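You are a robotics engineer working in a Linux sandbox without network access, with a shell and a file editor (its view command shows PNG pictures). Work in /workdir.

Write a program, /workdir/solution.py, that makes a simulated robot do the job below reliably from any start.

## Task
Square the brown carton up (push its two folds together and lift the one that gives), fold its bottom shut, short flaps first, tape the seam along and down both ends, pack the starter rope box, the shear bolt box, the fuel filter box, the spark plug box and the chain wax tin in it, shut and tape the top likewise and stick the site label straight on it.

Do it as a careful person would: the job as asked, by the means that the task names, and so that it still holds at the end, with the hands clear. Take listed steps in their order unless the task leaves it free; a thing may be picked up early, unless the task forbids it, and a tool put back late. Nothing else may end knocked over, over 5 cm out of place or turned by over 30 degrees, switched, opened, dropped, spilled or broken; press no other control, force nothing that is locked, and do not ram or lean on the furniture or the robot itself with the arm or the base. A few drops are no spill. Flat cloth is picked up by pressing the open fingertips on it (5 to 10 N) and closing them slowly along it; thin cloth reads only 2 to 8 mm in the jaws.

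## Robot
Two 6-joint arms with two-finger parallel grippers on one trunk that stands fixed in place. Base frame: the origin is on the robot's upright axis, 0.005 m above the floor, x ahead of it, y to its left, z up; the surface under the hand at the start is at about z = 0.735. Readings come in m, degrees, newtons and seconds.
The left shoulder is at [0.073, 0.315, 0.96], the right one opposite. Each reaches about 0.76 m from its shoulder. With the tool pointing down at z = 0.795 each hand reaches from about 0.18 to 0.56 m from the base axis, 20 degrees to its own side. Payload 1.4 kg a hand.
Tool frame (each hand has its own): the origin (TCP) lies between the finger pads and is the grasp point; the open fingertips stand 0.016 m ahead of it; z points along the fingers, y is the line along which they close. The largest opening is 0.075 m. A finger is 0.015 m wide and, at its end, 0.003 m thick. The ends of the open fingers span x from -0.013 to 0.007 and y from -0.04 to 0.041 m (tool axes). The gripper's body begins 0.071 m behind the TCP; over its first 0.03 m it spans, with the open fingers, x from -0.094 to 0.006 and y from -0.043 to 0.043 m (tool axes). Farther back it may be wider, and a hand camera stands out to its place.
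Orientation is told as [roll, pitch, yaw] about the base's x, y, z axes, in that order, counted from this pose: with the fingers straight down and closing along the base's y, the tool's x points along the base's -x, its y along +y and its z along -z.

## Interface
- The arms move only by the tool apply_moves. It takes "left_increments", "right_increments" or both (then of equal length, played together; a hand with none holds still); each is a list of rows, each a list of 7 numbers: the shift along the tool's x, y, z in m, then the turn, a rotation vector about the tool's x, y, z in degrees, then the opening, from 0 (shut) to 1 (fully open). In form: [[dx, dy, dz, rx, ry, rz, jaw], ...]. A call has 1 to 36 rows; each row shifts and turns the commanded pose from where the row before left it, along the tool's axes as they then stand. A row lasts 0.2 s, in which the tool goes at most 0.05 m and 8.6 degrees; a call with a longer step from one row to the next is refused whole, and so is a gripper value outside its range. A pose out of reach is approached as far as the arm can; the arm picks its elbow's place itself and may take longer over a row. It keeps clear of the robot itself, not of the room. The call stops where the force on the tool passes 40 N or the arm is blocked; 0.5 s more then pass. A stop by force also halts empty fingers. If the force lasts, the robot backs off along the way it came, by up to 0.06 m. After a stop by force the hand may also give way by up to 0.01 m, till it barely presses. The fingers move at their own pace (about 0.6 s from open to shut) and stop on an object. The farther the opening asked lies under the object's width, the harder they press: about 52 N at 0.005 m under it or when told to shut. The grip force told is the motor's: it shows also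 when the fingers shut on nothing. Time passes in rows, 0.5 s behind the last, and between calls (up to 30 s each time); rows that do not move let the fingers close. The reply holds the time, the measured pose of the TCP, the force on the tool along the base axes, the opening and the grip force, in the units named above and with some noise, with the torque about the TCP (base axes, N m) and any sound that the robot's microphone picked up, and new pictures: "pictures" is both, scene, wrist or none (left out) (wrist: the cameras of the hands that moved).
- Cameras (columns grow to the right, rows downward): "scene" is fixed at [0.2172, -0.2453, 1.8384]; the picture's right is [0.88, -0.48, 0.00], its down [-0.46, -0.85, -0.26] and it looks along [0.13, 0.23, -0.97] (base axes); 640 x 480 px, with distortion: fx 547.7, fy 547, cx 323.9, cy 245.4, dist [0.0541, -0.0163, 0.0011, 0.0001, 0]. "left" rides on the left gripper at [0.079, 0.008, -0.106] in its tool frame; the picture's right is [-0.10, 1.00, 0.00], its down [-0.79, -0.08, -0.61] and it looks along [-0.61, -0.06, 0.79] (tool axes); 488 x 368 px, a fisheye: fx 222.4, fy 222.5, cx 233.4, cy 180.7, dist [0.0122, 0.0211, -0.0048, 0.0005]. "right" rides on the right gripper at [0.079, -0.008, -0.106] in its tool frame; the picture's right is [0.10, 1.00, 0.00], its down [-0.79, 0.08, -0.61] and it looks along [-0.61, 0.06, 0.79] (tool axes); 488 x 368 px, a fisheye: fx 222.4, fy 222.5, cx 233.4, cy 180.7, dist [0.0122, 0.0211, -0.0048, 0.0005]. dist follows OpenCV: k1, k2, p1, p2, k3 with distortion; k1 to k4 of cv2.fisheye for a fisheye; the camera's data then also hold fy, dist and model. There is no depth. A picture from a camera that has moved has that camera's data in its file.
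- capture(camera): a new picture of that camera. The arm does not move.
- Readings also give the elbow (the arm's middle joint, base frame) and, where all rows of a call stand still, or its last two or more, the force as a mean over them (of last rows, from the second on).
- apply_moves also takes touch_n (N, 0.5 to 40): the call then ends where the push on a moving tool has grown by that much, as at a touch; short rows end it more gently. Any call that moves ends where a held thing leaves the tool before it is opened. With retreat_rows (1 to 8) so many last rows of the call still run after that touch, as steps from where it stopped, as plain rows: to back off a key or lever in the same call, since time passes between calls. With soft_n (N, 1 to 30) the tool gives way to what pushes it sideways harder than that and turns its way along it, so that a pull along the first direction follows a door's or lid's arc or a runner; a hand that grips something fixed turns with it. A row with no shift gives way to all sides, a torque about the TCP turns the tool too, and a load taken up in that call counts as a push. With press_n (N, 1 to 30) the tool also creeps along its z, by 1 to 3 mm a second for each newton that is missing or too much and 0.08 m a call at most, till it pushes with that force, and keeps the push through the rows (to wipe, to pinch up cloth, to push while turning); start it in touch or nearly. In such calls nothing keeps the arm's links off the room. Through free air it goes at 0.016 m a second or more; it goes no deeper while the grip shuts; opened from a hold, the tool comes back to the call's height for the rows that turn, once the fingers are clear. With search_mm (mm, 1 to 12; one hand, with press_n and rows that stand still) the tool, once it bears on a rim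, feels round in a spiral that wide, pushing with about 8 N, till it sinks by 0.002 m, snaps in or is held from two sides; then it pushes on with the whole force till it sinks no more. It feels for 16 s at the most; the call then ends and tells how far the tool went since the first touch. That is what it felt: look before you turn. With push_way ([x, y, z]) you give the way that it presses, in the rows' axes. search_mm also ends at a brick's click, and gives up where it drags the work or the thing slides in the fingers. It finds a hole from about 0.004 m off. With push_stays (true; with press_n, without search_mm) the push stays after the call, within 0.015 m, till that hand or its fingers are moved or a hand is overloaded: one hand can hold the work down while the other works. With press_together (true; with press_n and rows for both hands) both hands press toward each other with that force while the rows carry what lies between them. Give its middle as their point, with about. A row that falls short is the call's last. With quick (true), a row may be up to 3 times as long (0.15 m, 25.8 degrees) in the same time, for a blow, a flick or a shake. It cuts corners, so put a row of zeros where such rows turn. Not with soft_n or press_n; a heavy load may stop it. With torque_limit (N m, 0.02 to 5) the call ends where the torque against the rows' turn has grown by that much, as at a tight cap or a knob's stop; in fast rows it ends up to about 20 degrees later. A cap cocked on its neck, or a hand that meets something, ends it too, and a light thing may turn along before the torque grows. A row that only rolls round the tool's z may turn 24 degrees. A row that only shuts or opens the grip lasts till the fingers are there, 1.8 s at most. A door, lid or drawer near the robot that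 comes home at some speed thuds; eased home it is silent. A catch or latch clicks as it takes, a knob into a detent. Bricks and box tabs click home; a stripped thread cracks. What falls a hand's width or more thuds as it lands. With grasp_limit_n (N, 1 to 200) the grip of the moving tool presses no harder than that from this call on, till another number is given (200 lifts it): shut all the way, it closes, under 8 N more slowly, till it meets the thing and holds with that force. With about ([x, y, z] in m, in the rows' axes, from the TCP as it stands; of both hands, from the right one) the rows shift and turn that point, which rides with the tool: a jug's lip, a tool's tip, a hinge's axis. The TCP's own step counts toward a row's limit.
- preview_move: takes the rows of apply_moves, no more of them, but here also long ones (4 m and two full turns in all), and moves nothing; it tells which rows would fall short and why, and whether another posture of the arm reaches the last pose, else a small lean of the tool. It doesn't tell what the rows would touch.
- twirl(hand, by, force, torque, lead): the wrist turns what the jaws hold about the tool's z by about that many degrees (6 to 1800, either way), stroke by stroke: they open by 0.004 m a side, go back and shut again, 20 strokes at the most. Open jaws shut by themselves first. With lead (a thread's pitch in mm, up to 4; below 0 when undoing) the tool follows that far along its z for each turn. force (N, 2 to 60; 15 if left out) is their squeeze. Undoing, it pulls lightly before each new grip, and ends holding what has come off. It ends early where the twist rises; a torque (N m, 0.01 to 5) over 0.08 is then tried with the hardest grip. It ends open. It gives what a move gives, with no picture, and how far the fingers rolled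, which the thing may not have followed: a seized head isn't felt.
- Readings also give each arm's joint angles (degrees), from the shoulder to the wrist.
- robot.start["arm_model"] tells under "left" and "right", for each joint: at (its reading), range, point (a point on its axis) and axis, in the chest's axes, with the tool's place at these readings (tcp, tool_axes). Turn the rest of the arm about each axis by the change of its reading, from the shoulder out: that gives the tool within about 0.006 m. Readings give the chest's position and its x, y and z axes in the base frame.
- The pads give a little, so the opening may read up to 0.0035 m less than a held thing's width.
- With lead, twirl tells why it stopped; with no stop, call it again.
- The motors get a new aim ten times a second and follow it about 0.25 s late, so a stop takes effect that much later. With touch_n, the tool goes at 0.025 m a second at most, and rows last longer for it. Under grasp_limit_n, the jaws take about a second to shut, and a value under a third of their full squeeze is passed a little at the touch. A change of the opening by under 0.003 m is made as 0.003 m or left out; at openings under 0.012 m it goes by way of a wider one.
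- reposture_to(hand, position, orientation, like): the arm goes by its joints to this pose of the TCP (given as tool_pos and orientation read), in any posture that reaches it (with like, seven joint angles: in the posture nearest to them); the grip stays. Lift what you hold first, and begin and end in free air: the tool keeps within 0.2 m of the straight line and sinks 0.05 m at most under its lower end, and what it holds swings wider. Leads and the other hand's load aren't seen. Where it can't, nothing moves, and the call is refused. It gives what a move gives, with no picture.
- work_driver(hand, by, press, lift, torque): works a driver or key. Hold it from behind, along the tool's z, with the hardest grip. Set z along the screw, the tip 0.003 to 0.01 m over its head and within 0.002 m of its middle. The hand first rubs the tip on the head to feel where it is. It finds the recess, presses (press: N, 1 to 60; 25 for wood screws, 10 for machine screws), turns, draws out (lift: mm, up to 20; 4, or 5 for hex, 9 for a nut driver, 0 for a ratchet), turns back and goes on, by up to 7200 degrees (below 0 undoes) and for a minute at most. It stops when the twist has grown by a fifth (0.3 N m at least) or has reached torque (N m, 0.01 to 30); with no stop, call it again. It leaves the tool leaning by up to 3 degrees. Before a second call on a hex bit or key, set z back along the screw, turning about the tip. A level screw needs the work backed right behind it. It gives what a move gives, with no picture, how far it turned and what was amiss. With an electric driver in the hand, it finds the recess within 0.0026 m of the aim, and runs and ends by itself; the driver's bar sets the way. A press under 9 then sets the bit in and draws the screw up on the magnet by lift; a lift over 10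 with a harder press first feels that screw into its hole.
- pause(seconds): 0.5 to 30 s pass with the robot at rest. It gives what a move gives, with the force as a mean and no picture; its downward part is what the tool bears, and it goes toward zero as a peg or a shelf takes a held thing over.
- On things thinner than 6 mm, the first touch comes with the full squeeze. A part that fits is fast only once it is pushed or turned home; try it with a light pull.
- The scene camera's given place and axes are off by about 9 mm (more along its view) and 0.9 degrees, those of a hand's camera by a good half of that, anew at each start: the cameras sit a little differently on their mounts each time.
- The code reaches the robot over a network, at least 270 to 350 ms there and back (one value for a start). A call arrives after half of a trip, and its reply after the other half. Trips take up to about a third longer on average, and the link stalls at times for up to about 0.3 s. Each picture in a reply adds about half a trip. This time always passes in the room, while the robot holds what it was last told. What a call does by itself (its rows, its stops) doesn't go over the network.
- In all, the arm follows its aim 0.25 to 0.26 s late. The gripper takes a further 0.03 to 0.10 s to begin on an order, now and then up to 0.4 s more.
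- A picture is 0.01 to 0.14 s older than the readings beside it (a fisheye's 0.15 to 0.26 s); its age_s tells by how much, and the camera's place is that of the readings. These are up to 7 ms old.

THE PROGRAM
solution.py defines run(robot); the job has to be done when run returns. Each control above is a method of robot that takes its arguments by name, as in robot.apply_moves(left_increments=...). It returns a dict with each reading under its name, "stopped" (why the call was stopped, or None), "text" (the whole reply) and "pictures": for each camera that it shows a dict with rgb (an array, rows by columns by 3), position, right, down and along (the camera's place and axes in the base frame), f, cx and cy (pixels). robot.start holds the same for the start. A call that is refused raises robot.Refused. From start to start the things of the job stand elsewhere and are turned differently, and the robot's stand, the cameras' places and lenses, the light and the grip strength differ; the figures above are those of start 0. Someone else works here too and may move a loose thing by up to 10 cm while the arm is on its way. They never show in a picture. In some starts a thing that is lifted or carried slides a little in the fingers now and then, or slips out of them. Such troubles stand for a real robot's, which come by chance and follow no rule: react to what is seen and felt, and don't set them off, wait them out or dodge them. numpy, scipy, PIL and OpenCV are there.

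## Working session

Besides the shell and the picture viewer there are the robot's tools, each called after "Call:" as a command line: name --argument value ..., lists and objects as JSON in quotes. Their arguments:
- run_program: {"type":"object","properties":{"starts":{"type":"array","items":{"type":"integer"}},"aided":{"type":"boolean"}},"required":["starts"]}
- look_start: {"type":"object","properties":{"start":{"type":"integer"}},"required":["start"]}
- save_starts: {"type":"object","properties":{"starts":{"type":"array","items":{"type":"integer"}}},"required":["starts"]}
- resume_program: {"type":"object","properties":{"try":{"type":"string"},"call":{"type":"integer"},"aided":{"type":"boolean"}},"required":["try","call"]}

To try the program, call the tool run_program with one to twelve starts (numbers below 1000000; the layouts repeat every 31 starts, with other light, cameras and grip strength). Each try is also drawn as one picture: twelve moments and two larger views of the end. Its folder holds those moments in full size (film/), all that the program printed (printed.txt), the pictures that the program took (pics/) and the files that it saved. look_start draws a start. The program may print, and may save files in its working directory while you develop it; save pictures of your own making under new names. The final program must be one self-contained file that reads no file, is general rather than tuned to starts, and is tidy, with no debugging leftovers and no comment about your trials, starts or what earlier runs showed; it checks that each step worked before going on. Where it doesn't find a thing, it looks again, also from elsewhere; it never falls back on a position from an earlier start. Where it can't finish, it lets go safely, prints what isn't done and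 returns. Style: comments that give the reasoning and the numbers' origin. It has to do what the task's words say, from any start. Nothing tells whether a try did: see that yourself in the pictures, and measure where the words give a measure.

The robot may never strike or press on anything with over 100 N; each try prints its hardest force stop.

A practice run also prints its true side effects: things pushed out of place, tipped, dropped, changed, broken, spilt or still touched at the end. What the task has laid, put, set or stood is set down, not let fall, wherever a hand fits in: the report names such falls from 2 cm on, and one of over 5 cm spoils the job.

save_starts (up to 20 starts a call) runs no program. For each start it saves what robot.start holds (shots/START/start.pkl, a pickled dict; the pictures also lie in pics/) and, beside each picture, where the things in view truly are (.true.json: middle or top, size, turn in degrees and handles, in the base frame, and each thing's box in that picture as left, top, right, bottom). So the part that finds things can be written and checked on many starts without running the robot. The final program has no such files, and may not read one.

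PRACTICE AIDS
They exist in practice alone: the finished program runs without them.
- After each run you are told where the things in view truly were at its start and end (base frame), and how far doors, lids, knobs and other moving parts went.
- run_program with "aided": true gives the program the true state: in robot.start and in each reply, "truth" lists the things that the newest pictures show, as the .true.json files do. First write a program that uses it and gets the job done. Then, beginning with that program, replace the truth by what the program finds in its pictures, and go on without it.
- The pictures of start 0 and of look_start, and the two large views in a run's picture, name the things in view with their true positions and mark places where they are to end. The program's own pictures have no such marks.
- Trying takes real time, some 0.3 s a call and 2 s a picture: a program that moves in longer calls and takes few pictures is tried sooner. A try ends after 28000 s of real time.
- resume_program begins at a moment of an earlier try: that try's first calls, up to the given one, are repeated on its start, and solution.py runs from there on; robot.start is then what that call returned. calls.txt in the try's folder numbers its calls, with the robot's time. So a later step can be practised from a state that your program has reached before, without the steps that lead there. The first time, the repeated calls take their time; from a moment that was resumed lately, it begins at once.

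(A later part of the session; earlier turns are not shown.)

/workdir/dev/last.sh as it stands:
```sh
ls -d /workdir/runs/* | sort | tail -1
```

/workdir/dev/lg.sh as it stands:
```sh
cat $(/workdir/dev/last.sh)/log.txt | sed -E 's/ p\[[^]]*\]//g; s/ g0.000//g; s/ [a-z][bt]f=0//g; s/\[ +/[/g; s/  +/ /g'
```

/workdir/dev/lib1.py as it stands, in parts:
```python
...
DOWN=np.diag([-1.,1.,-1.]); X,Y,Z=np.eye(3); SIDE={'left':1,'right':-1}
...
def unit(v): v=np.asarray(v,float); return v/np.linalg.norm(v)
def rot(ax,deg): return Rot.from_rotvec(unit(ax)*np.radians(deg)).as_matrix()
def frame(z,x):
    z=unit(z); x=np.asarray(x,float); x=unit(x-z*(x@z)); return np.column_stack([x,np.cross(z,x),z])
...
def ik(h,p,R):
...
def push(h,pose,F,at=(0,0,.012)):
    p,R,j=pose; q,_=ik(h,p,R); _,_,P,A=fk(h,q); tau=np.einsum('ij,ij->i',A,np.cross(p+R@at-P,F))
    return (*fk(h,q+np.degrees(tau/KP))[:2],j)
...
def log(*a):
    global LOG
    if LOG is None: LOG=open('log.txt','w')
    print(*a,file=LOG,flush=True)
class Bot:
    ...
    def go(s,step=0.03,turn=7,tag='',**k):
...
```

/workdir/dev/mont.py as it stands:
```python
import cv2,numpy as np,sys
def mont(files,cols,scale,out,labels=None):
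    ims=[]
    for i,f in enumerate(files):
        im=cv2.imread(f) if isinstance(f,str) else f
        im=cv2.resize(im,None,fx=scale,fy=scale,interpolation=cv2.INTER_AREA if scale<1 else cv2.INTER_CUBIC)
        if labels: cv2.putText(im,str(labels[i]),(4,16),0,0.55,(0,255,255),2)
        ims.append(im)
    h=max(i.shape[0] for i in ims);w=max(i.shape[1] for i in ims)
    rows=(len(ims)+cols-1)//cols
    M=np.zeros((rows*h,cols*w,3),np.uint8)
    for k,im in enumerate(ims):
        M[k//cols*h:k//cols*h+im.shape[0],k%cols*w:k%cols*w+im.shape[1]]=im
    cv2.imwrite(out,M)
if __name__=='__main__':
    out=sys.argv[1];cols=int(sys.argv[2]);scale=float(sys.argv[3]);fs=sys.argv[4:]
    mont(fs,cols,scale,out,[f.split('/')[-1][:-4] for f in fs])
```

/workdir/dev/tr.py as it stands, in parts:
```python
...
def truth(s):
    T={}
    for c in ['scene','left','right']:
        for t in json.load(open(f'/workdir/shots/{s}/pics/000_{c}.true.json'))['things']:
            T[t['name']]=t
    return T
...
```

Call:
resume_program --try "012_start27" --call 21 --aided true

```text
start 27: the program ran to its end; ended at 86 s after 15 calls; force stops 0; side effects: none; picture: runs/013_start27/film.png
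truly, at the start (base frame, m): brown carton middle [0.522, 0.052, 0.736], turned -84.0 degrees; starter rope box middle [0.53, 0.295, 0.746], turned -68.0 degrees; brown carton inside top [0.478, 0.047, 0.813], turned -84.0 degrees; shear bolt box middle [0.501, 0.492, 0.749], turned 57.0 degrees; fuel filter box middle [0.413, 0.349, 0.753], turned -27.0 degrees; spark plug box middle [0.375, 0.026, 0.747], turned 103.0 degrees; chain wax tin middle [0.483, -0.448, 0.752], turned -67.0 degrees; site label middle [0.669, 0.297, 0.809], turned -93.0 degrees; red tape gun middle [0.55, -0.296, 0.763], turned 11.0 degrees; brown carton right bottom flap middle [0.457, -0.141, 0.739], turned to -0.0 degrees (shut 90.0, open 0.0); brown carton back bottom flap middle [0.449, -0.106, 0.745], turned to 0.0 degrees (shut 90.0, open 0.0); brown carton right wall middle [0.542, -0.132, 0.739], turned to 2.0 degrees (shut 90.0, open 0.0); brown carton back wall middle [0.538, -0.097, 0.745], turned to 178.0 degrees (shut 90.0, open 0.0)
truly, at the end (base frame, m): brown carton middle [0.521, 0.032, 0.736], turned -85.0 degrees; starter rope box middle [0.53, 0.295, 0.746], turned -68.0 degrees; brown carton inside top [0.477, 0.028, 0.813], turned -85.0 degrees; shear bolt box middle [0.501, 0.492, 0.749], turned 57.0 degrees; fuel filter box middle [0.413, 0.349, 0.753], turned -27.0 degrees; spark plug box middle [0.371, 0.026, 0.747], turned 98.0 degrees; chain wax tin middle [0.483, -0.448, 0.752], turned -67.0 degrees; site label middle [0.669, 0.297, 0.809], turned -93.0 degrees; brown carton back wall middle [0.534, -0.108, 0.792], turned to 159.7 degrees (shut 90.0, open 0.0); brown carton right wall middle [0.537, -0.149, 0.762], turned to 20.3 degrees (shut 90.0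, open 0.0); brown carton back bottom flap middle [0.445, -0.116, 0.792], turned to 0.0 degrees (shut 90.0, open 0.0); brown carton back top flap middle [0.622, -0.1, 0.792], turned to 0.0 degrees (shut 90.0, open 0.0); brown carton right bottom flap middle [0.453, -0.156, 0.762], turned to -0.1 degrees (shut 90.0, open 0.0); brown carton right top flap middle [0.622, -0.141, 0.762], turned to -0.1 degrees (shut 90.0, open 0.0); red tape gun middle [0.551, -0.298, 0.763], turned 11.0 degrees; label feeder middle [0.695, 0.295, 0.772], turned -93.0 degrees
truly, parts that move: brown carton right bottom flap turns from 90 (shut) to 0 (open) degrees: -0 at the start, -0.1 to -0 on the way, -0.1 at the end; brown carton back bottom flap turns from 90 (shut) to 0 (open) degrees: 0 at the start, 0 to 0 on the way, 0 at the end; brown carton right wall turns from 90 (shut) to 0 (open) degrees: 2 at the start, 2 to 74.3 on the way, 20.3 at the end; brown carton back wall turns from 90 (shut) to 0 (open) degrees: 178 at the start, 105.7 to 178 on the way, 159.7 at the end; brown carton left wall turns from 90 (shut) to 0 (open) degrees: 74.3 at the start, 20.1 to 74.3 on the way, 20.3 at the end; brown carton left top flap turns from 90 (shut) to 0 (open) degrees: 0 at the start, 0 to 0 on the way, 0 at the end; brown carton left bottom flap turns from 90 (shut) to 0 (open) degrees: 0 at the start, 0 to 0 on the way, 0 at the end; brown carton back top flap turns from 90 (shut) to 0 (open) degrees: 0 at the start, 0 to 0 on the way, 0 at the end
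```

```bash
cd /workdir; dev/lg.sh;  python3 dev/sm.py -p .5,-.0,.8 -s 320 -n 6 -c scene,right
```

```text
#22 off t=56 |r e[-1 2 0] 0.7d F[-6 2 1] g0.044 
#23 cage t=58 |r e[-1 -3 -5] 0.9d F[3 0 0] g0.044 bw=159 lw=20 rw=20 in=[0.476, 0.035, 0.813] -85.0
#24 th55 t=61 |l e[7 5 9] 1.1d F[0 2 3] |r e[0 -1 -5] 0.4d F[4 0 0] g0.044 bw=159 lw=20 rw=20 in=[0.477, 0.028, 0.813] -85.0
#25 th75 t=63 |l e[6 4 8] 1.0d F[0 2 2] |r e[-2 -1 -6] 1.0d F[-1 1 -1] g0.044 bw=159 lw=20 rw=20 in=[0.477, 0.028, 0.813] -85.0
#26 th90 t=65 |l e[6 4 7] 0.8d F[-1 1 2] |r e[0 -1 1] 0.8d F[-2 0 0] g0.044 bw=159 lw=20 rw=20 in=[0.477, 0.028, 0.813] -85.0
#27 th100 t=67 |l e[6 4 7] 1.1d F[0 0 1] |r e[-1 -1 2] 0.8d F[-2 -2 -1] g0.044 bw=159 lw=20 rw=20 in=[0.477, 0.028, 0.813] -85.0
#28 th t=68 |r e[0 -1 3] 0.6d F[-5 -2 0] g0.044 bw=159 lw=20 in=[0.477, 0.028, 0.813] -85.0
#29 away t=71 |l e[-3 -1 -9] 1.4d F[0 -1 -1] bw=159 lw=20 in=[0.477, 0.028, 0.813] -85.0
#30 th115 t=73 |r e[-1 -1 4] 0.5d F[0 0 0] g0.044 bw=159 lw=20 in=[0.477, 0.028, 0.813] -85.0
#31 th125 t=74 |r e[1 -1 5] 0.9d F[-4 -3 -1] g0.044 bw=159 lw=20 in=[0.477, 0.028, 0.813] -85.0
#32 back110 t=77 |r e[-3 1 -8] 1.2d F[4 1 1] g0.044 bw=159 lw=20 in=[0.477, 0.028, 0.813] -85.0
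#33 back95 t=79 |r e[-2 1 -8] 1.2d F[7 1 0] g0.044 bw=159 lw=20 in=[0.477, 0.028, 0.813] -85.0
#34 back80 t=81 |r e[0 1 -2] 0.7d F[4 0 0] g0.044 bw=159 lw=20 in=[0.477, 0.028, 0.813] -85.0
#35 back65 t=83 |r e[1 2 6] 1.0d F[-5 2 0] g0.044 bw=159 lw=20 in=[0.477, 0.028, 0.813] -85.0
#36 off t=85 |r e[-3 2 -10] 1.2d F[-1 2 -1] g0.044 bw=159 rw=20 in=[0.477, 0.028, 0.813] -85.0
```

```bash
cd /workdir && cat dev/lib1.py && ls dev runs
```

```text
import time, pickle
import numpy as np, cv2
from scipy.spatial.transform import Rotation as Rot
np.set_printoptions(precision=3,suppress=True,linewidth=200)
DOWN=np.diag([-1.,1.,-1.]); X,Y,Z=np.eye(3); SIDE={'left':1,'right':-1}
def rpy2R(o): return Rot.from_euler('xyz',o,degrees=True).as_matrix()@DOWN
def unit(v): v=np.asarray(v,float); return v/np.linalg.norm(v)
def rot(ax,deg): return Rot.from_rotvec(unit(ax)*np.radians(deg)).as_matrix()
def frame(z,x):
    z=unit(z); x=np.asarray(x,float); x=unit(x-z*(x@z)); return np.column_stack([x,np.cross(z,x),z])
def cs(d): return np.cos(np.radians(d))
def sn(d): return np.sin(np.radians(d))
def ik(h,p,R):
    w=np.asarray(p)-R@[.044,0,.1664]-[.06,.3*SIDE[h],.96]; phi=np.degrees(np.arctan2(w[1],w[0]))
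    M=rot(Z,-phi)@R; th=np.degrees(np.arctan2(M[0,2],M[2,2]))%360; a=np.degrees(np.arcsin(-M[1,2])); b=np.degrees(np.arctan2(M[1,0],M[1,1]))
    r=np.hypot(w[0],w[1])-.02-.0738*sn(th); z=w[2]-.0738*cs(th); d=np.hypot(r,z)
    e=np.degrees(np.arccos(np.clip((d*d-.264**2-.2522**2)/(2*.264*.2522),-1,1)))
    q2=np.degrees(np.arctan2(r,z)-np.arctan2(.2522*sn(e),.264+.2522*cs(e))); q4=e+13.76; s=-SIDE[h]
    q=np.array([s*phi,q2,q4,th-q2-q4,90+s*a,s*b])
    m=np.minimum(q-[-148,-88,2,-88,2,-118],[173,118,175,88,178,118]-q); m[2]=min(m[2],(.5162-d)*1000)
    return q,m.min()
def fk(h,q):
    s=-SIDE[h]; R=rot(Z,s*q[0]); o=np.array([.06,.3*SIDE[h],.96]); P=[o]; A=[s*Z]; p=o+R@[.02,0,0]; th=0
    for a,l in((q[1],.264),(q[2]-13.76,.2522),(q[3]+13.76,.0738)):
        P.append(p); A.append(R@Y); th+=a; p=p+R@[l*sn(th),0,l*cs(th)]
    R=R@rot(Y,th); P+=[p,p]; A.append(s*R@X); R=R@rot(X,s*(q[4]-90)); A.append(s*R@Z); R=R@rot(Z,s*q[5])
    return p+R@[.044,0,.1664],R,np.array(P),np.array(A)
KP=np.array([80,80,80,10,10,10.])
def push(h,pose,F,at=(0,0,.012)):
    p,R,j=pose; q,_=ik(h,p,R); _,_,P,A=fk(h,q); tau=np.einsum('ij,ij->i',A,np.cross(p+R@at-P,F))
    return (*fk(h,q+np.degrees(tau/KP))[:2],j)
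DATA=[]
LOG=None
def log(*a):
    global LOG
    if LOG is None: LOG=open('log.txt','w')
    print(*a,file=LOG,flush=True)
class Bot:
    def __init__(s,robot):
        s.r=robot; s.last=robot.start; s.cmd={}; s.T={}; s.n=0
        if 'left_tool_pos' not in s.last: s.last=robot.pause(seconds=.5); s.n+=1
        for h in SIDE: s.cmd[h]=(*s.pose(h),min(1,s.last[h+'_finger_gap']/0.075) if s.last[h+'_gripper_force']<5 else 0)
        s.note(robot.start)
    def resume(s,run,n):
        import glob
        D=pickle.load(open(glob.glob('/workdir/runs/%s*/data.pkl'%run)[0],'rb'))
        for i,(tag,cmd,r) in enumerate(D):
            k=tag[0] if isinstance(tag,tuple) else i+1
            if k<=n: s.cmd=dict(cmd); s.note(r); DATA.append(((k,''),cmd,r))
        s.note(s.r.start); s.n+=n
    def note(s,r):
        s.seen={t['name'].replace('brown carton ',''):t for t in r.get('truth',[])}; s.T.update(s.seen)
    def pose(s,h): return np.array(s.last[h+'_tool_pos']),rpy2R(s.last[h+'_orientation'])
    def angles(s): return ' '.join('%s=%d'%(''.join(w[0] for w in n.split()),t['now']) for n,t in sorted(s.seen.items()) if 'now' in t)+' in=%s %s'%(s.T['inside']['top'],s.T['inside']['yaw']) if s.T else ''
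    def look(s,c='scene'):
        r=s.r.capture(camera=c); s.n+=1; s.note(r); log('  #%d look'%s.n,c,s.angles()); return r['pictures'][c]
    def go(s,step=0.03,turn=7,tag='',**k):
        W={h:k.pop(h) for h in SIDE if h in k}; W={h:(w if isinstance(w,list) else [w]) for h,w in W.items()}
        rows={h:[] for h in W}; poses={h:[] for h in W}; cur=dict(s.cmd)
        for i in range(max(map(len,W.values()))):
            T={h:tuple(c if x is None else x for x,c in zip(w[min(i,len(w)-1)],cur[h])) for h,w in W.items()}; n=1
            for h,(p,R,j) in T.items():
                n=max(n,int(np.ceil(np.linalg.norm(p-cur[h][0])/step)),int(np.ceil(np.degrees(Rot.from_matrix(cur[h][1].T@R).magnitude())/turn)))
            for h,(p,R,j) in T.items():
                p=np.array(p,float); p0,Rc,_=cur[h]; rv=Rot.from_matrix(Rc.T@R).as_rotvec()/n
                for m in range(n):
                    rows[h].append([float(x) for x in [*(Rc.T@(p-p0)/n),*np.degrees(rv),j]]); Rc=Rc@Rot.from_rotvec(rv).as_matrix()
                    poses[h].append((p0+(p-p0)*(m+1)/n,Rc,j))
                cur[h]=(p,R,j)
        for h in W:
            ms=[ik(h,p,R) for p,R,j in poses[h]]; i=int(np.argmin([m[1] for m in ms]))
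            if ms[i][1]<1: log('  !!IK',h,tag,i,len(ms),poses[h][i][0],ms[i][0].round(),round(ms[i][1]))
        N=len(rows[h])
        for a in range(0,N,36):
            e=min(N,a+36); kk=dict(k)
            if e<N: kk.pop('pictures',None)
            s.last=s.r.apply_moves(**{h+'_increments':rows[h][a:e] for h in W},**kk); s.n+=1
            for h in W: s.cmd[h]=poses[h][e-1]
            if s.last['stopped']: break
        s.note(s.last); DATA.append(((s.n,tag),dict(s.cmd),{a:v for a,v in s.last.items() if a not in('pictures','text')})); pickle.dump(DATA,open('data.pkl','wb'))
        txt='#%d %s t=%.0f'%(s.n,tag,s.last['t'])
        for h in W:
            p,R=s.pose(h); txt+=' |%s p%s e%s %.1fd F%s g%.3f'%(h[0],p,((p-s.cmd[h][0])*1000).round().astype(int),np.degrees(Rot.from_matrix(R@s.cmd[h][1].T).magnitude()),np.round(s.last[h+'_force']).astype(int),s.last[h+'_finger_gap'])
        odd={a:v for a,v in s.last.items() if not a.startswith(('left_','right_','chest','left joints','right joints')) and a not in('t','text','truth','pictures') and v}
        log(txt,odd or '',s.angles() if 'pictures' in k else '')
        if s.last['stopped']:
            for h in W: s.cmd[h]=(*s.pose(h),s.cmd[h][2])
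        return s.last
def tip(p,R,j,off=(0,0,.016)): return (np.asarray(p)-R@off,R,j)
dev:
cam.py
e1.py
e2.py
e3.py
e4.py
kfit.py
last.sh
lg.sh
lib0.py
lib1.py
mont.py
sm.py
tr.py

runs:
003_start0
004_start21
005_start0
006_start21
007_start25
008_start25
009_start25
010_start25
011_start27
012_start27
013_start27
```

```bash
cd /workdir && cat dev/e2.py dev/e4.py dev/sm.py dev/lg.sh dev/last.sh dev/cam.py dev/tr.py
```

```text
def run(robot):
    b=Bot(robot); I=b.T['inside']; yaw=I['yaw']; z0=b.T['chain wax tin']['foot_top_z'][0]
    u=rot(Z,yaw)@X; v=np.cross(Z,u); A=np.array([*I['top'][:2],z0])+.045*v-.11*u; Rz=rot(Z,yaw+90)
    def L(uu,z,lean,f=0,d=u): return push('left',tip(A+uu*u+z*Z,Rz@rot(X,-lean)@rot(Y,-20)@DOWN,0),f*d,(0,0,.016))
    def Rr(uu,z,lean,f=0,d=u): return push('right',tip(A+uu*u+z*Z,Rz@rot(X,lean)@rot(Y,-20)@DOWN,0),-f*d,(0,0,.008))
    def ang():
        w=[t['now'] for n,t in b.seen.items() if n.endswith('wall')][0]; return min(w,180-w)
    b.go(left=L(-.02,.1,35),right=Rr(.385,.1,0),tag='above')
    b.go(left=L(-.015,-.012,35),right=Rr(.385,-.012,0),tag='near',step=.015)
    b.go(left=L(0,-.01,35,6),right=Rr(.372,-.01,0,6),step=.012,turn=4,tag='sq')
    for f in (6,9,12,15,18,21,24,27,30):
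        b.go(left=L(0,-.01,35,f),right=[Rr(.372,.022,0,f)]*3,step=.006,turn=2,tag='lift%d'%f,pictures='scene')
        if ang()>4: break
    for th in (15,25,35,50,70,90):
        f=min(f,3+200/th); d=unit((.22+.15*cs(th))*u+.15*sn(th)*Z)
        b.go(left=[L(0,-.008,38,f,d)]*2,right=Rr(.222+.15*cs(th),.15*sn(th),th*.4,f,d),step=.01,turn=3,tag='th%d'%th,pictures='scene')
    b.go(left=L(-.02,0,38),right=Rr(.25,.15,36),step=.005,tag='rel',pictures='both')
    b.go(left=L(-.04,0.02,38),right=Rr(.35,.15,36),step=.01,tag='rel',pictures='scene')
    robot.pause(seconds=10); b.look()
def run(robot):
    b=Bot(robot); b.resume('012',21); yaw=-84; z0=.734
    u=rot(Z,yaw)@X; v=np.cross(Z,u); A=np.array([.476,.035,z0])+.045*v-.11*u; Rz=rot(Z,yaw+90)
    def L(uu,z,lean,f=0,d=u): return push('left',tip(A+uu*u+z*Z,Rz@rot(X,-lean)@rot(Y,-20)@DOWN,0),f*d,(0,0,.016))
    def cage(th,back=0,F=0*u,j=.6):
        e=th/2 if th>90 else 45-(90-th)*.15; R=Rz@rot(X,90-e)@rot(Y,-20)@DOWN; bis=cs(th/2)*u+sn(th/2)*Z
        C=A+(.22+.15*cs(th))*u+(.004+.15*sn(th))*Z
        dep=min(.025,j*.0375/np.tan(np.radians(th/2)))-.003
        return push('right',tip(C+(back-dep)*bis,R,j),F)
    p,R,_=b.cmd['right']
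    b.go(right=[(p+.02*u+.03*Z,R,0),cage(38,.05)],tag='off')
    b.go(right=cage(38),step=.01,tag='cage',pictures='both')
    for th in (55,75,90,100):
        d=unit((.22+.15*cs(th))*u+.15*sn(th)*Z)
        b.go(left=L(0,-.012,45,2.5,d),right=cage(th,0,-2.5*d-(6*Z if th>=90 else 2*Z)),step=.008,tag='th%d'%th,pictures='scene')
    b.go(right=cage(106,0,-2.5*d-6*Z),step=.008,tag='th',pictures='both')
    b.go(left=[L(-.05,.04,50),L(-.17,.12,50)],tag='away',pictures='scene')
    for top in (125,):
        for th in range(115,top+1,10): b.go(right=cage(th,0,-1*u-4*Z),step=.008,tag='th%d'%th,pictures='scene')
        for th in range(top-15,50,-15): b.go(right=cage(th,.003),step=.008,tag='back%d'%th,pictures='scene')
    b.go(right=cage(70,.06),step=.008,tag='off',pictures='both')
# montage of the scene pictures of a run, cropped round a base-frame point
import sys,glob,os;sys.path.insert(0,'/workdir/dev')
from cam import *
from mont import mont
import argparse
a=argparse.ArgumentParser();a.add_argument('-r');a.add_argument('-c',default='scene');a.add_argument('-f',type=int,default=1);a.add_argument('-t',type=int,default=9999);a.add_argument('-p',default='.42,0,.82');a.add_argument('-w',type=float,default=.62);a.add_argument('-n',type=int,default=4);a.add_argument('-s',type=int,default=380);a.add_argument('-e',type=int,default=1);a.add_argument('-o',default='a')
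a=a.parse_args();R=sorted(glob.glob('/workdir/runs/'+(a.r or '')+'*'))[-1]
fs=[f[:-4] for c in a.c.split(',') for f in glob.glob(R+'/pics/*_'+c+'.png') if a.f<=int(os.path.basename(f).split('_')[0])<=a.t];fs=sorted(fs)[::a.e];ims=[]
for f in fs:
    c=load(f);im=c['rgb'][...,::-1]
    if 'scene' in f:
        P=np.array(eval(a.p));uv=proj(c,P);w=a.w*c['f']/np.linalg.norm(P-c['position']);k=a.s/w
        im=cv2.warpAffine(im,np.array([[k,0,a.s/2-k*uv[0]],[0,k,a.s*.375-k*uv[1]]]),(a.s,int(a.s*.75)),flags=cv2.INTER_CUBIC)
    else: im=cv2.resize(im[::-1,::-1],(a.s,int(a.s*.75)),interpolation=cv2.INTER_AREA if a.s<488 else cv2.INTER_CUBIC)
    ims.append(im)
mont(ims,a.n,1,'/workdir/v/%s.png'%a.o,[os.path.basename(f) for f in fs])
cat $(/workdir/dev/last.sh)/log.txt | sed -E 's/ p\[[^]]*\]//g; s/ g0.000//g; s/ [a-z][bt]f=0//g; s/\[ +/[/g; s/  +/ /g'
ls -d /workdir/runs/* | sort | tail -1
import json,cv2,numpy as np
def load(path):
    c=json.load(open(path+'.json')); c['rgb']=cv2.imread(path+'.png')[...,::-1].copy(); return c
def Rc(c): return np.column_stack([c['right'],c['down'],c['along']])
def proj(c,P):
    q=(np.asarray(P,float)-c['position'])@Rc(c); x,y,z=q[...,0],q[...,1],q[...,2]; k=c['dist']
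    if c['model']=='fisheye':
        r=np.hypot(x,y)+1e-12; t=np.arctan2(r,z); d=t*(1+k[0]*t**2+k[1]*t**4+k[2]*t**6+k[3]*t**8)/r; u,v=x*d,y*d
    else:
        x=x/z;y=y/z;r2=x*x+y*y;d=1+k[0]*r2+k[1]*r2**2+k[4]*r2**3
        u=x*d+2*k[2]*x*y+k[3]*(r2+2*x*x);v=y*d+k[2]*(r2+2*y*y)+2*k[3]*x*y
    return np.stack([c['f']*u+c['cx'],c['fy']*v+c['cy']],-1)
def ortho(c,o,ex,ey,xr,yr,res,grid=0.01):
    xs=np.arange(xr[0],xr[1],res);ys=np.arange(yr[1],yr[0],-res)
    P=np.asarray(o)+xs[None,:,None]*np.asarray(ex)+ys[:,None,None]*np.asarray(ey)
    uv=proj(c,P).astype(np.float32); im=cv2.remap(c['rgb'][...,::-1].copy(),uv[...,0],uv[...,1],cv2.INTER_CUBIC)
    if grid:
        for x in np.arange(np.ceil(xr[0]/grid),xr[1]/grid):
            for y in np.arange(np.ceil(yr[0]/grid),yr[1]/grid):
                cv2.circle(im,(int(round((x*grid-xr[0])/res)),int(round((yr[1]-y*grid)/res))),2 if x%5==0 and y%5==0 else 0,(255,0,0) if x==0 and y==0 else (0,255,255),-1)
    return im
import json,pickle
def truth(s):
    T={}
    for c in ['scene','left','right']:
        for t in json.load(open(f'/workdir/shots/{s}/pics/000_{c}.true.json'))['things']:
            T[t['name']]=t
    return T
def start(s): return pickle.load(open(f'/workdir/shots/{s}/start.pkl','rb'))
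```

View /workdir/start0/pics/000_scene.png

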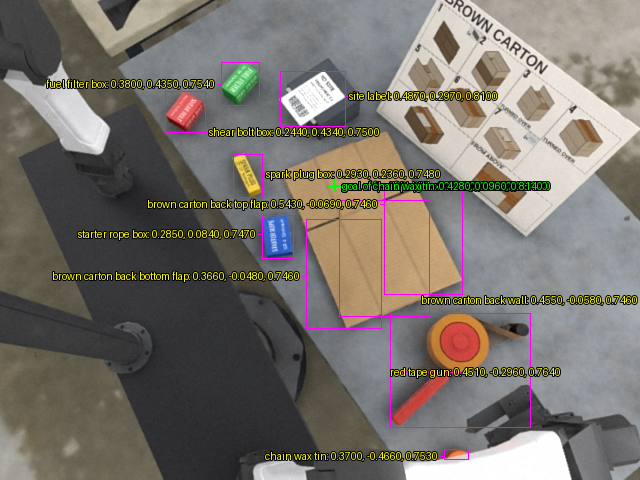

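View /workdir/v/a.png

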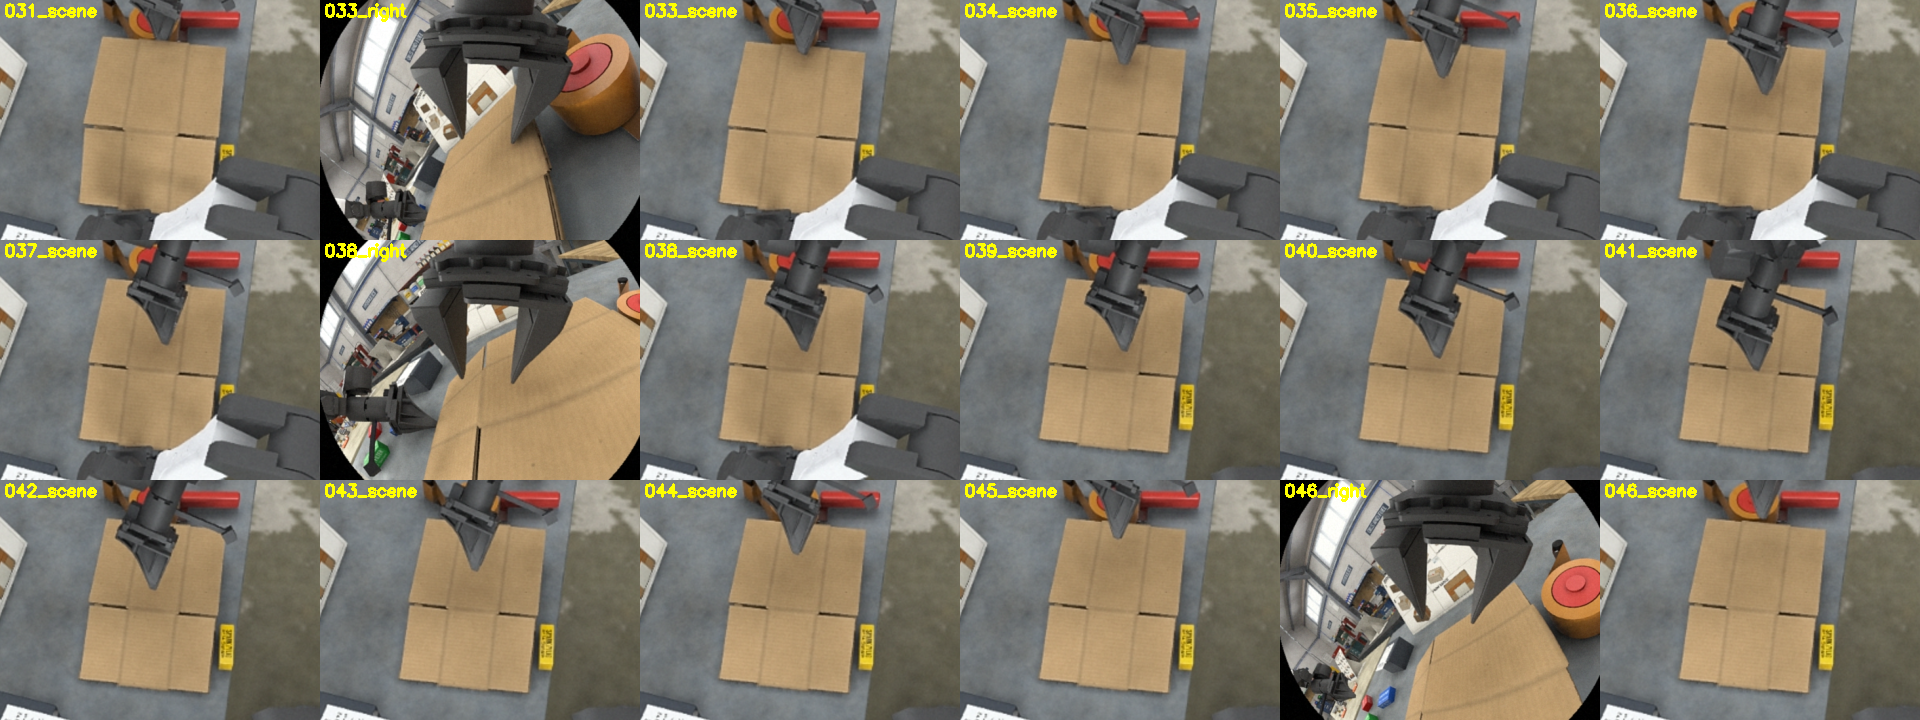

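```bash
cd /workdir && cat runs/011_start27/log.txt | sed -E 's/ g0.000//g; s/ [a-z][bt]f=0//g; s/\[ +/[/g; s/  +/ /g'; python3 -c "
import sys;sys.path.insert(0,'dev')
from tr import *
for k,v in truth(27).items(): print(v)
"
```

```text
#1 above t=4 |l p[0.501 0.191 0.848] e[-2 2 2] 0.5d F[-2 1 0] |r p[0.542 -0.224 0.85 ] e[-4 -2 1] 0.6d F[-6 -1 0] 
#2 near t=6 |l p[0.507 0.187 0.751] e[4 3 17] 0.8d F[-4 3 8] |r p[0.553 -0.22 0.752] e[7 2 15] 1.9d F[0 0 5] 
#3 sq t=8 |l p[0.507 0.162 0.754] e[4 19 5] 3.2d F[-4 5 5] |r p[0.552 -0.212 0.752] e[11 -39 10] 5.9d F[-4 -8 5] 
#4 lift6 t=11 |l p[0.507 0.162 0.754] e[5 19 5] 3.2d F[-4 7 6] |r p[0.539 -0.212 0.758] e[-1 -40 -15] 6.8d F[0 -6 -2] bw=178 lw=2 rw=2 in=[0.474, 0.043, 0.814] -86.0
#5 lift9 t=13 |l p[0.507 0.161 0.754] e[7 31 -1] 6.1d F[-4 10 5] |r p[0.54 -0.211 0.76 ] e[2 -57 -15] 10.0d F[1 -9 -1] bw=178 lw=2 rw=2 in=[0.474, 0.044, 0.815] -86.0
#6 lift12 t=15 |l p[0.507 0.159 0.754] e[9 43 -8] 8.9d F[-2 12 4] |r p[0.539 -0.21 0.761] e[6 -73 -17] 13.1d F[2 -12 -1] bw=178 lw=2 rw=2 in=[0.474, 0.044, 0.815] -86.0
#7 lift15 t=17 |l p[0.508 0.158 0.755] e[13 54 -14] 11.6d F[-6 14 6] |r p[0.539 -0.208 0.761] e[10 -90 -20] 16.4d F[2 -15 0] bw=178 lw=2 rw=2 in=[0.474, 0.044, 0.815] -86.0
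#8 lift18 t=19 |l p[0.508 0.157 0.755] e[17 65 -21] 14.4d F[-5 18 6] |r p[0.539 -0.207 0.763] e[15 -106 -22] 19.5d F[2 -17 -1] bw=178 lw=2 rw=2 in=[0.475, 0.044, 0.815] -86.0
#9 lift21 t=22 |l p[0.508 0.156 0.755] e[21 76 -27] 17.3d F[-4 19 5] |r p[0.539 -0.206 0.763] e[20 -121 -25] 22.7d F[2 -20 0] bw=174 lw=5 rw=5 in=[0.475, 0.042, 0.813] -86.0
#10 th15 t=23 |l p[0.514 0.162 0.755] e[19 62 -25] 15.5d F[0 14 1] |r p[0.533 -0.203 0.775] e[15 -91 -20] 18.6d F[3 -14 0] bw=169 lw=10 rw=10 in=[0.477, 0.048, 0.813] -88.0
#11 th25 t=25 |l p[0.517 0.164 0.755] e[14 43 -14] 10.5d F[-2 10 1] |r p[0.528 -0.203 0.791] e[4 -66 -23] 14.3d F[0 -10 -1] bw=166 lw=13 rw=13 in=[0.478, 0.05, 0.815] -89.0
#12 th35 t=27 |l p[0.517 0.167 0.754] e[11 37 -10] 8.5d F[-1 9 3] |r p[0.53 -0.199 0.814] e[5 -59 -20] 12.6d F[1 -9 0] bw=166 lw=13 rw=13 in=[0.479, 0.057, 0.822] -89.0
#13 th50 t=29 |l p[0.518 0.17 0.754] e[10 32 -8] 7.1d F[-3 8 2] |r p[0.535 -0.191 0.843] e[10 -63 -17] 12.7d F[1 -10 2] bw=166 lw=13 rw=13 in=[0.48, 0.066, 0.829] -88.0
#14 th70 t=31 |l p[0.514 0.161 0.754] e[4 18 -7] 4.7d F[0 3 0] |r p[0.521 -0.111 0.872] e[0 -15 -10] 3.2d F[0 -2 0] bw=105 lw=74 rw=74 in=[0.471, 0.04, 0.815] -88.0
#15 th90 t=33 |l p[0.512 0.16 0.753] e[1 13 -8] 3.5d F[-3 2 0] |r p[0.521 -0.069 0.885] e[5 -15 -2] 2.8d F[0 -4 1] bw=94 lw=86 rw=86 in=[0.471, 0.052, 0.834] -87.0
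#16 rel t=36 |l p[0.51 0.179 0.752] e[7 -10 6] 2.8d F[1 -3 1] |r p[0.533 -0.098 0.886] e[0 -1 -10] 1.1d F[2 0 -1] bw=121 lw=58 rw=58 in=[0.471, 0.068, 0.836] -84.0
#17 rel t=40 |l p[0.5 0.205 0.76 ] e[-1 -4 -6] 1.0d F[3 0 -2] |r p[0.543 -0.195 0.898] e[0 2 2] 1.0d F[-3 1 1] bw=148 lw=31 rw=31 in=[0.47, 0.065, 0.813] -84.0
 #18 look scene bw=148 lw=31 rw=31 in=[0.47, 0.065, 0.813] -84.0
{'name': 'brown carton', 'centre': [0.522, 0.052, 0.736], 'size': [0.22, 0.101, 0.004], 'yaw': -84.0, 'tilt': 0, 'foot_top_z': [0.734, 0.738]}
{'name': 'starter rope box', 'centre': [0.53, 0.295, 0.746], 'size': [0.08, 0.054, 0.024], 'yaw': -68.0, 'tilt': 0, 'foot_top_z': [0.734, 0.758], 'box': [460, 188, 487, 212]}
{'name': 'brown carton inside', 'top': [0.478, 0.047, 0.813], 'size': [0.208, 0.138], 'yaw': -84.0}
{'name': 'shear bolt box', 'centre': [0.501, 0.492, 0.749], 'size': [0.07, 0.048, 0.03], 'yaw': 57.0, 'tilt': 0, 'foot_top_z': [0.734, 0.764], 'box': [494, 191, 496, 204]}
{'name': 'fuel filter box', 'centre': [0.413, 0.349, 0.753], 'size': [0.078, 0.04, 0.038], 'yaw': -27.0, 'tilt': 0, 'foot_top_z': [0.734, 0.772], 'box': [490, 168, 496, 186]}
{'name': 'spark plug box', 'centre': [0.375, 0.026, 0.747], 'size': [0.088, 0.026, 0.026], 'yaw': 103.0, 'tilt': 0, 'foot_top_z': [0.734, 0.76], 'box': [439, 127, 476, 154]}
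{'name': 'chain wax tin', 'centre': [0.483, -0.448, 0.752], 'size': [0.054, 0.054, 0.035], 'yaw': -67.0, 'tilt': 0, 'foot_top_z': [0.734, 0.769], 'box': [216, 140, 251, 178]}
{'name': 'site label', 'centre': [0.669, 0.297, 0.809], 'size': [0.076, 0.114, 0.0], 'yaw': -93.0, 'tilt': 0, 'foot_top_z': [0.809, 0.81], 'box': [442, 231, 475, 258]}
{'name': 'red tape gun', 'centre': [0.55, -0.296, 0.763], 'size': [0.307, 0.125, 0.058], 'yaw': 11.0, 'tilt': 0, 'foot_top_z': [0.734, 0.792], 'handles': [[0.462, -0.331, 0.763]], 'box': [274, 119, 342, 260]}
{'name': 'brown carton right bottom flap', 'centre': [0.457, -0.141, 0.739], 'handles': [[0.425, -0.12, 0.738]], 'moves': 'turns', 'axis': [-0.11, 0.99, -0.03], 'pivot': [0.495, -0.137, 0.739], 'now': -0.0, 'shut_open': [90.0, 0.0], 'box': [355, 139, 423, 177]}
{'name': 'brown carton back bottom flap', 'centre': [0.449, -0.106, 0.745], 'handles': [[0.424, -0.145, 0.745]], 'moves': 'turns', 'axis': [0.11, -0.99, 0.0], 'pivot': [0.487, -0.102, 0.745], 'now': 0.0, 'shut_open': [90.0, 0.0], 'box': [356, 139, 447, 178]}
{'name': 'brown carton right wall', 'centre': [0.542, -0.132, 0.739], 'moves': 'turns', 'axis': [-0.99, -0.11, 0.0], 'pivot': [0.534, -0.057, 0.738], 'now': 2.0, 'shut_open': [90.0, 0.0], 'box': [342, 176, 356, 210]}
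{'name': 'brown carton back wall', 'centre': [0.538, -0.097, 0.745], 'moves': 'turns', 'axis': [-0.99, -0.11, 0.0], 'pivot': [0.549, -0.206, 0.743], 'now': 178.0, 'shut_open': [90.0, 0.0], 'box': [343, 176, 433, 215]}
```

```bash
cd /workdir && cat > dev/e5.py <<'EOF'
ROLLER=np.array([.142,-.051,0]); GP=np.array([-.05,-.0176,0]); BETA=40; RG=rot(Y,-BETA)@DOWN
def gun(c,n,t,al,F=0,W=3):
    Zg=np.cross(t,n); Xg=rot(Zg,-al)@n; G=np.column_stack([Xg,np.cross(Zg,Xg),Zg]); pose=(c+G@(GP-ROLLER),G@RG,0)
    return push('right',pose,F*n,RG.T@(ROLLER-GP))
def camat(h,pos,target,up):
    s=SIDE[h]; a=unit([-.61,-.06*s,.79]); C=frame(a,[-.79,-.08*s,-.61]); R=frame(np.array(target)-pos,up)@C.T
    return (np.array(pos)-R@[.079,.008*s,-.106],R,1)
def run(robot):
    b=Bot(robot); g=b.T['red tape gun']; G=rot(Z,g['yaw']); o=np.array(g['centre']); z0=.734
    p=o+G@GP; R=G@RG
    b.go(right=(p+.08*Z,R,.7),tag='above',pictures='wrist')
    b.go(right=(p-.008*Z,R,.7),step=.015,tag='down',pictures='wrist')
    b.go(right=(None,None,0),tag='shut',pictures='both')
    b.go(right=[(p+.1*Z,R,0)]*3,step=.015,tag='up',pictures='both'); log(b.T['red tape gun'],b.last['right_mean force'],b.last['right_ft_torque'])
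    t=-rot(Z,20)@X; c=np.array([.56,-.02,z0+.012+.012])
    cam=camat('left',[.40,.2,.90],[.5,-.04,.76],Z)
    b.go(right=[(p+.25*Z,R,0),gun(c+.06*Z,-Z,t,-35)],left=cam,tag='over',pictures='both'); log(b.T['red tape gun'])
    b.go(right=[gun(c,-Z,t,-35,3)]*2,left=cam,step=.008,tag='touch',pictures='both'); log(b.T['red tape gun'])
    b.go(right=[gun(c+.05*t,-Z,t,-35,3)]*2,left=cam,step=.008,tag='pull',pictures='both'); log(b.T['red tape gun'])
    b.go(right=[gun(c+.1*t,-Z,t,-35,3)]*2,left=cam,step=.008,tag='pull',pictures='both'); log(b.T['red tape gun'])
EOF
cat dev/lib1.py dev/e5.py > solution.py
python3 - <<'EOF'
exec(open('/workdir/solution.py').read())
t=-rot(Z,20)@X; c=np.array([.56,-.02,.758])
for al in (-70,-35,0,30,60,80):
  for s in (0,.1):
    p,R,_=gun(c+s*t,-Z,t,al); print(al,s,p,ik('right',p,R))
p,R,_=camat('left',[.40,.2,.90],[.5,-.04,.76],Z);print(p,R[:,2],ik('left',p,R))
EOF
```

```text
-70 0 [ 0.401 -0.078  0.855] (array([  9.011,  42.371, 135.331, -61.509,  29.872,  82.479]), np.float64(26.491349131783892))
-70 0.1 [ 0.307 -0.112  0.855] (array([  4.388,  37.492, 158.056, -75.206,  25.797,  77.789]), np.float64(12.794108429880922))
-35 0 [ 0.482 -0.048  0.934] (array([11.784, 38.479, 90.092, 25.55 , 35.819, 78.462]), np.float64(33.819106953207815))
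-35 0.1 [ 0.388 -0.083  0.934] (array([  9.422,  20.343, 118.534,  18.28 ,  34.844,  74.74 ]), np.float64(32.844316848008035))
0 0 [ 0.505 -0.03   0.93 ] (array([13.935, 77.01 , 13.76 , 96.407, 40.381, 80.614]), np.float64(-8.40719549659012))
0 0.1 [ 0.497 -0.043  0.95 ] (array([12.731, 67.873, 27.5  , 93.202, 40.546, 78.777]), np.float64(-5.202488882506032))
30 0 [ 0.447 -0.039  0.885] (array([ 14.998,  84.561,  13.76 , 116.484,  42.684,  83.605]), np.float64(-28.484309342811997))
30 0.1 [ 0.448 -0.046  0.892] (array([ 14.205,  83.789,  13.76 , 117.953,  43.14 ,  82.653]), np.float64(-29.95334784217576))
60 0 [ 0.399 -0.05   0.851] (array([ 15.518,  94.264,  13.76 , 134.379,  43.929,  86.772]), np.float64(-46.37859146978735))
60 0.1 [ 0.4   -0.055  0.846] (array([ 14.892,  94.844,  13.76 , 134.095,  44.485,  86.357]), np.float64(-46.094766666148416))
80 0 [ 0.376 -0.056  0.835] (array([ 15.629, 101.276,  13.76 , 145.769,  44.31 ,  88.914]), np.float64(-57.769235819305436))
80 0.1 [ 0.374 -0.061  0.822] (array([ 15.035, 102.667,  13.76 , 144.475,  44.897,  88.78 ]), np.float64(-56.474509548869435))
[0.444 0.093 0.835] [ 0.154 -0.374 -0.914] (array([ 25.429,  33.585,  94.705,  33.529,  74.229, -33.708]), np.float64(54.47092909166261))
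```

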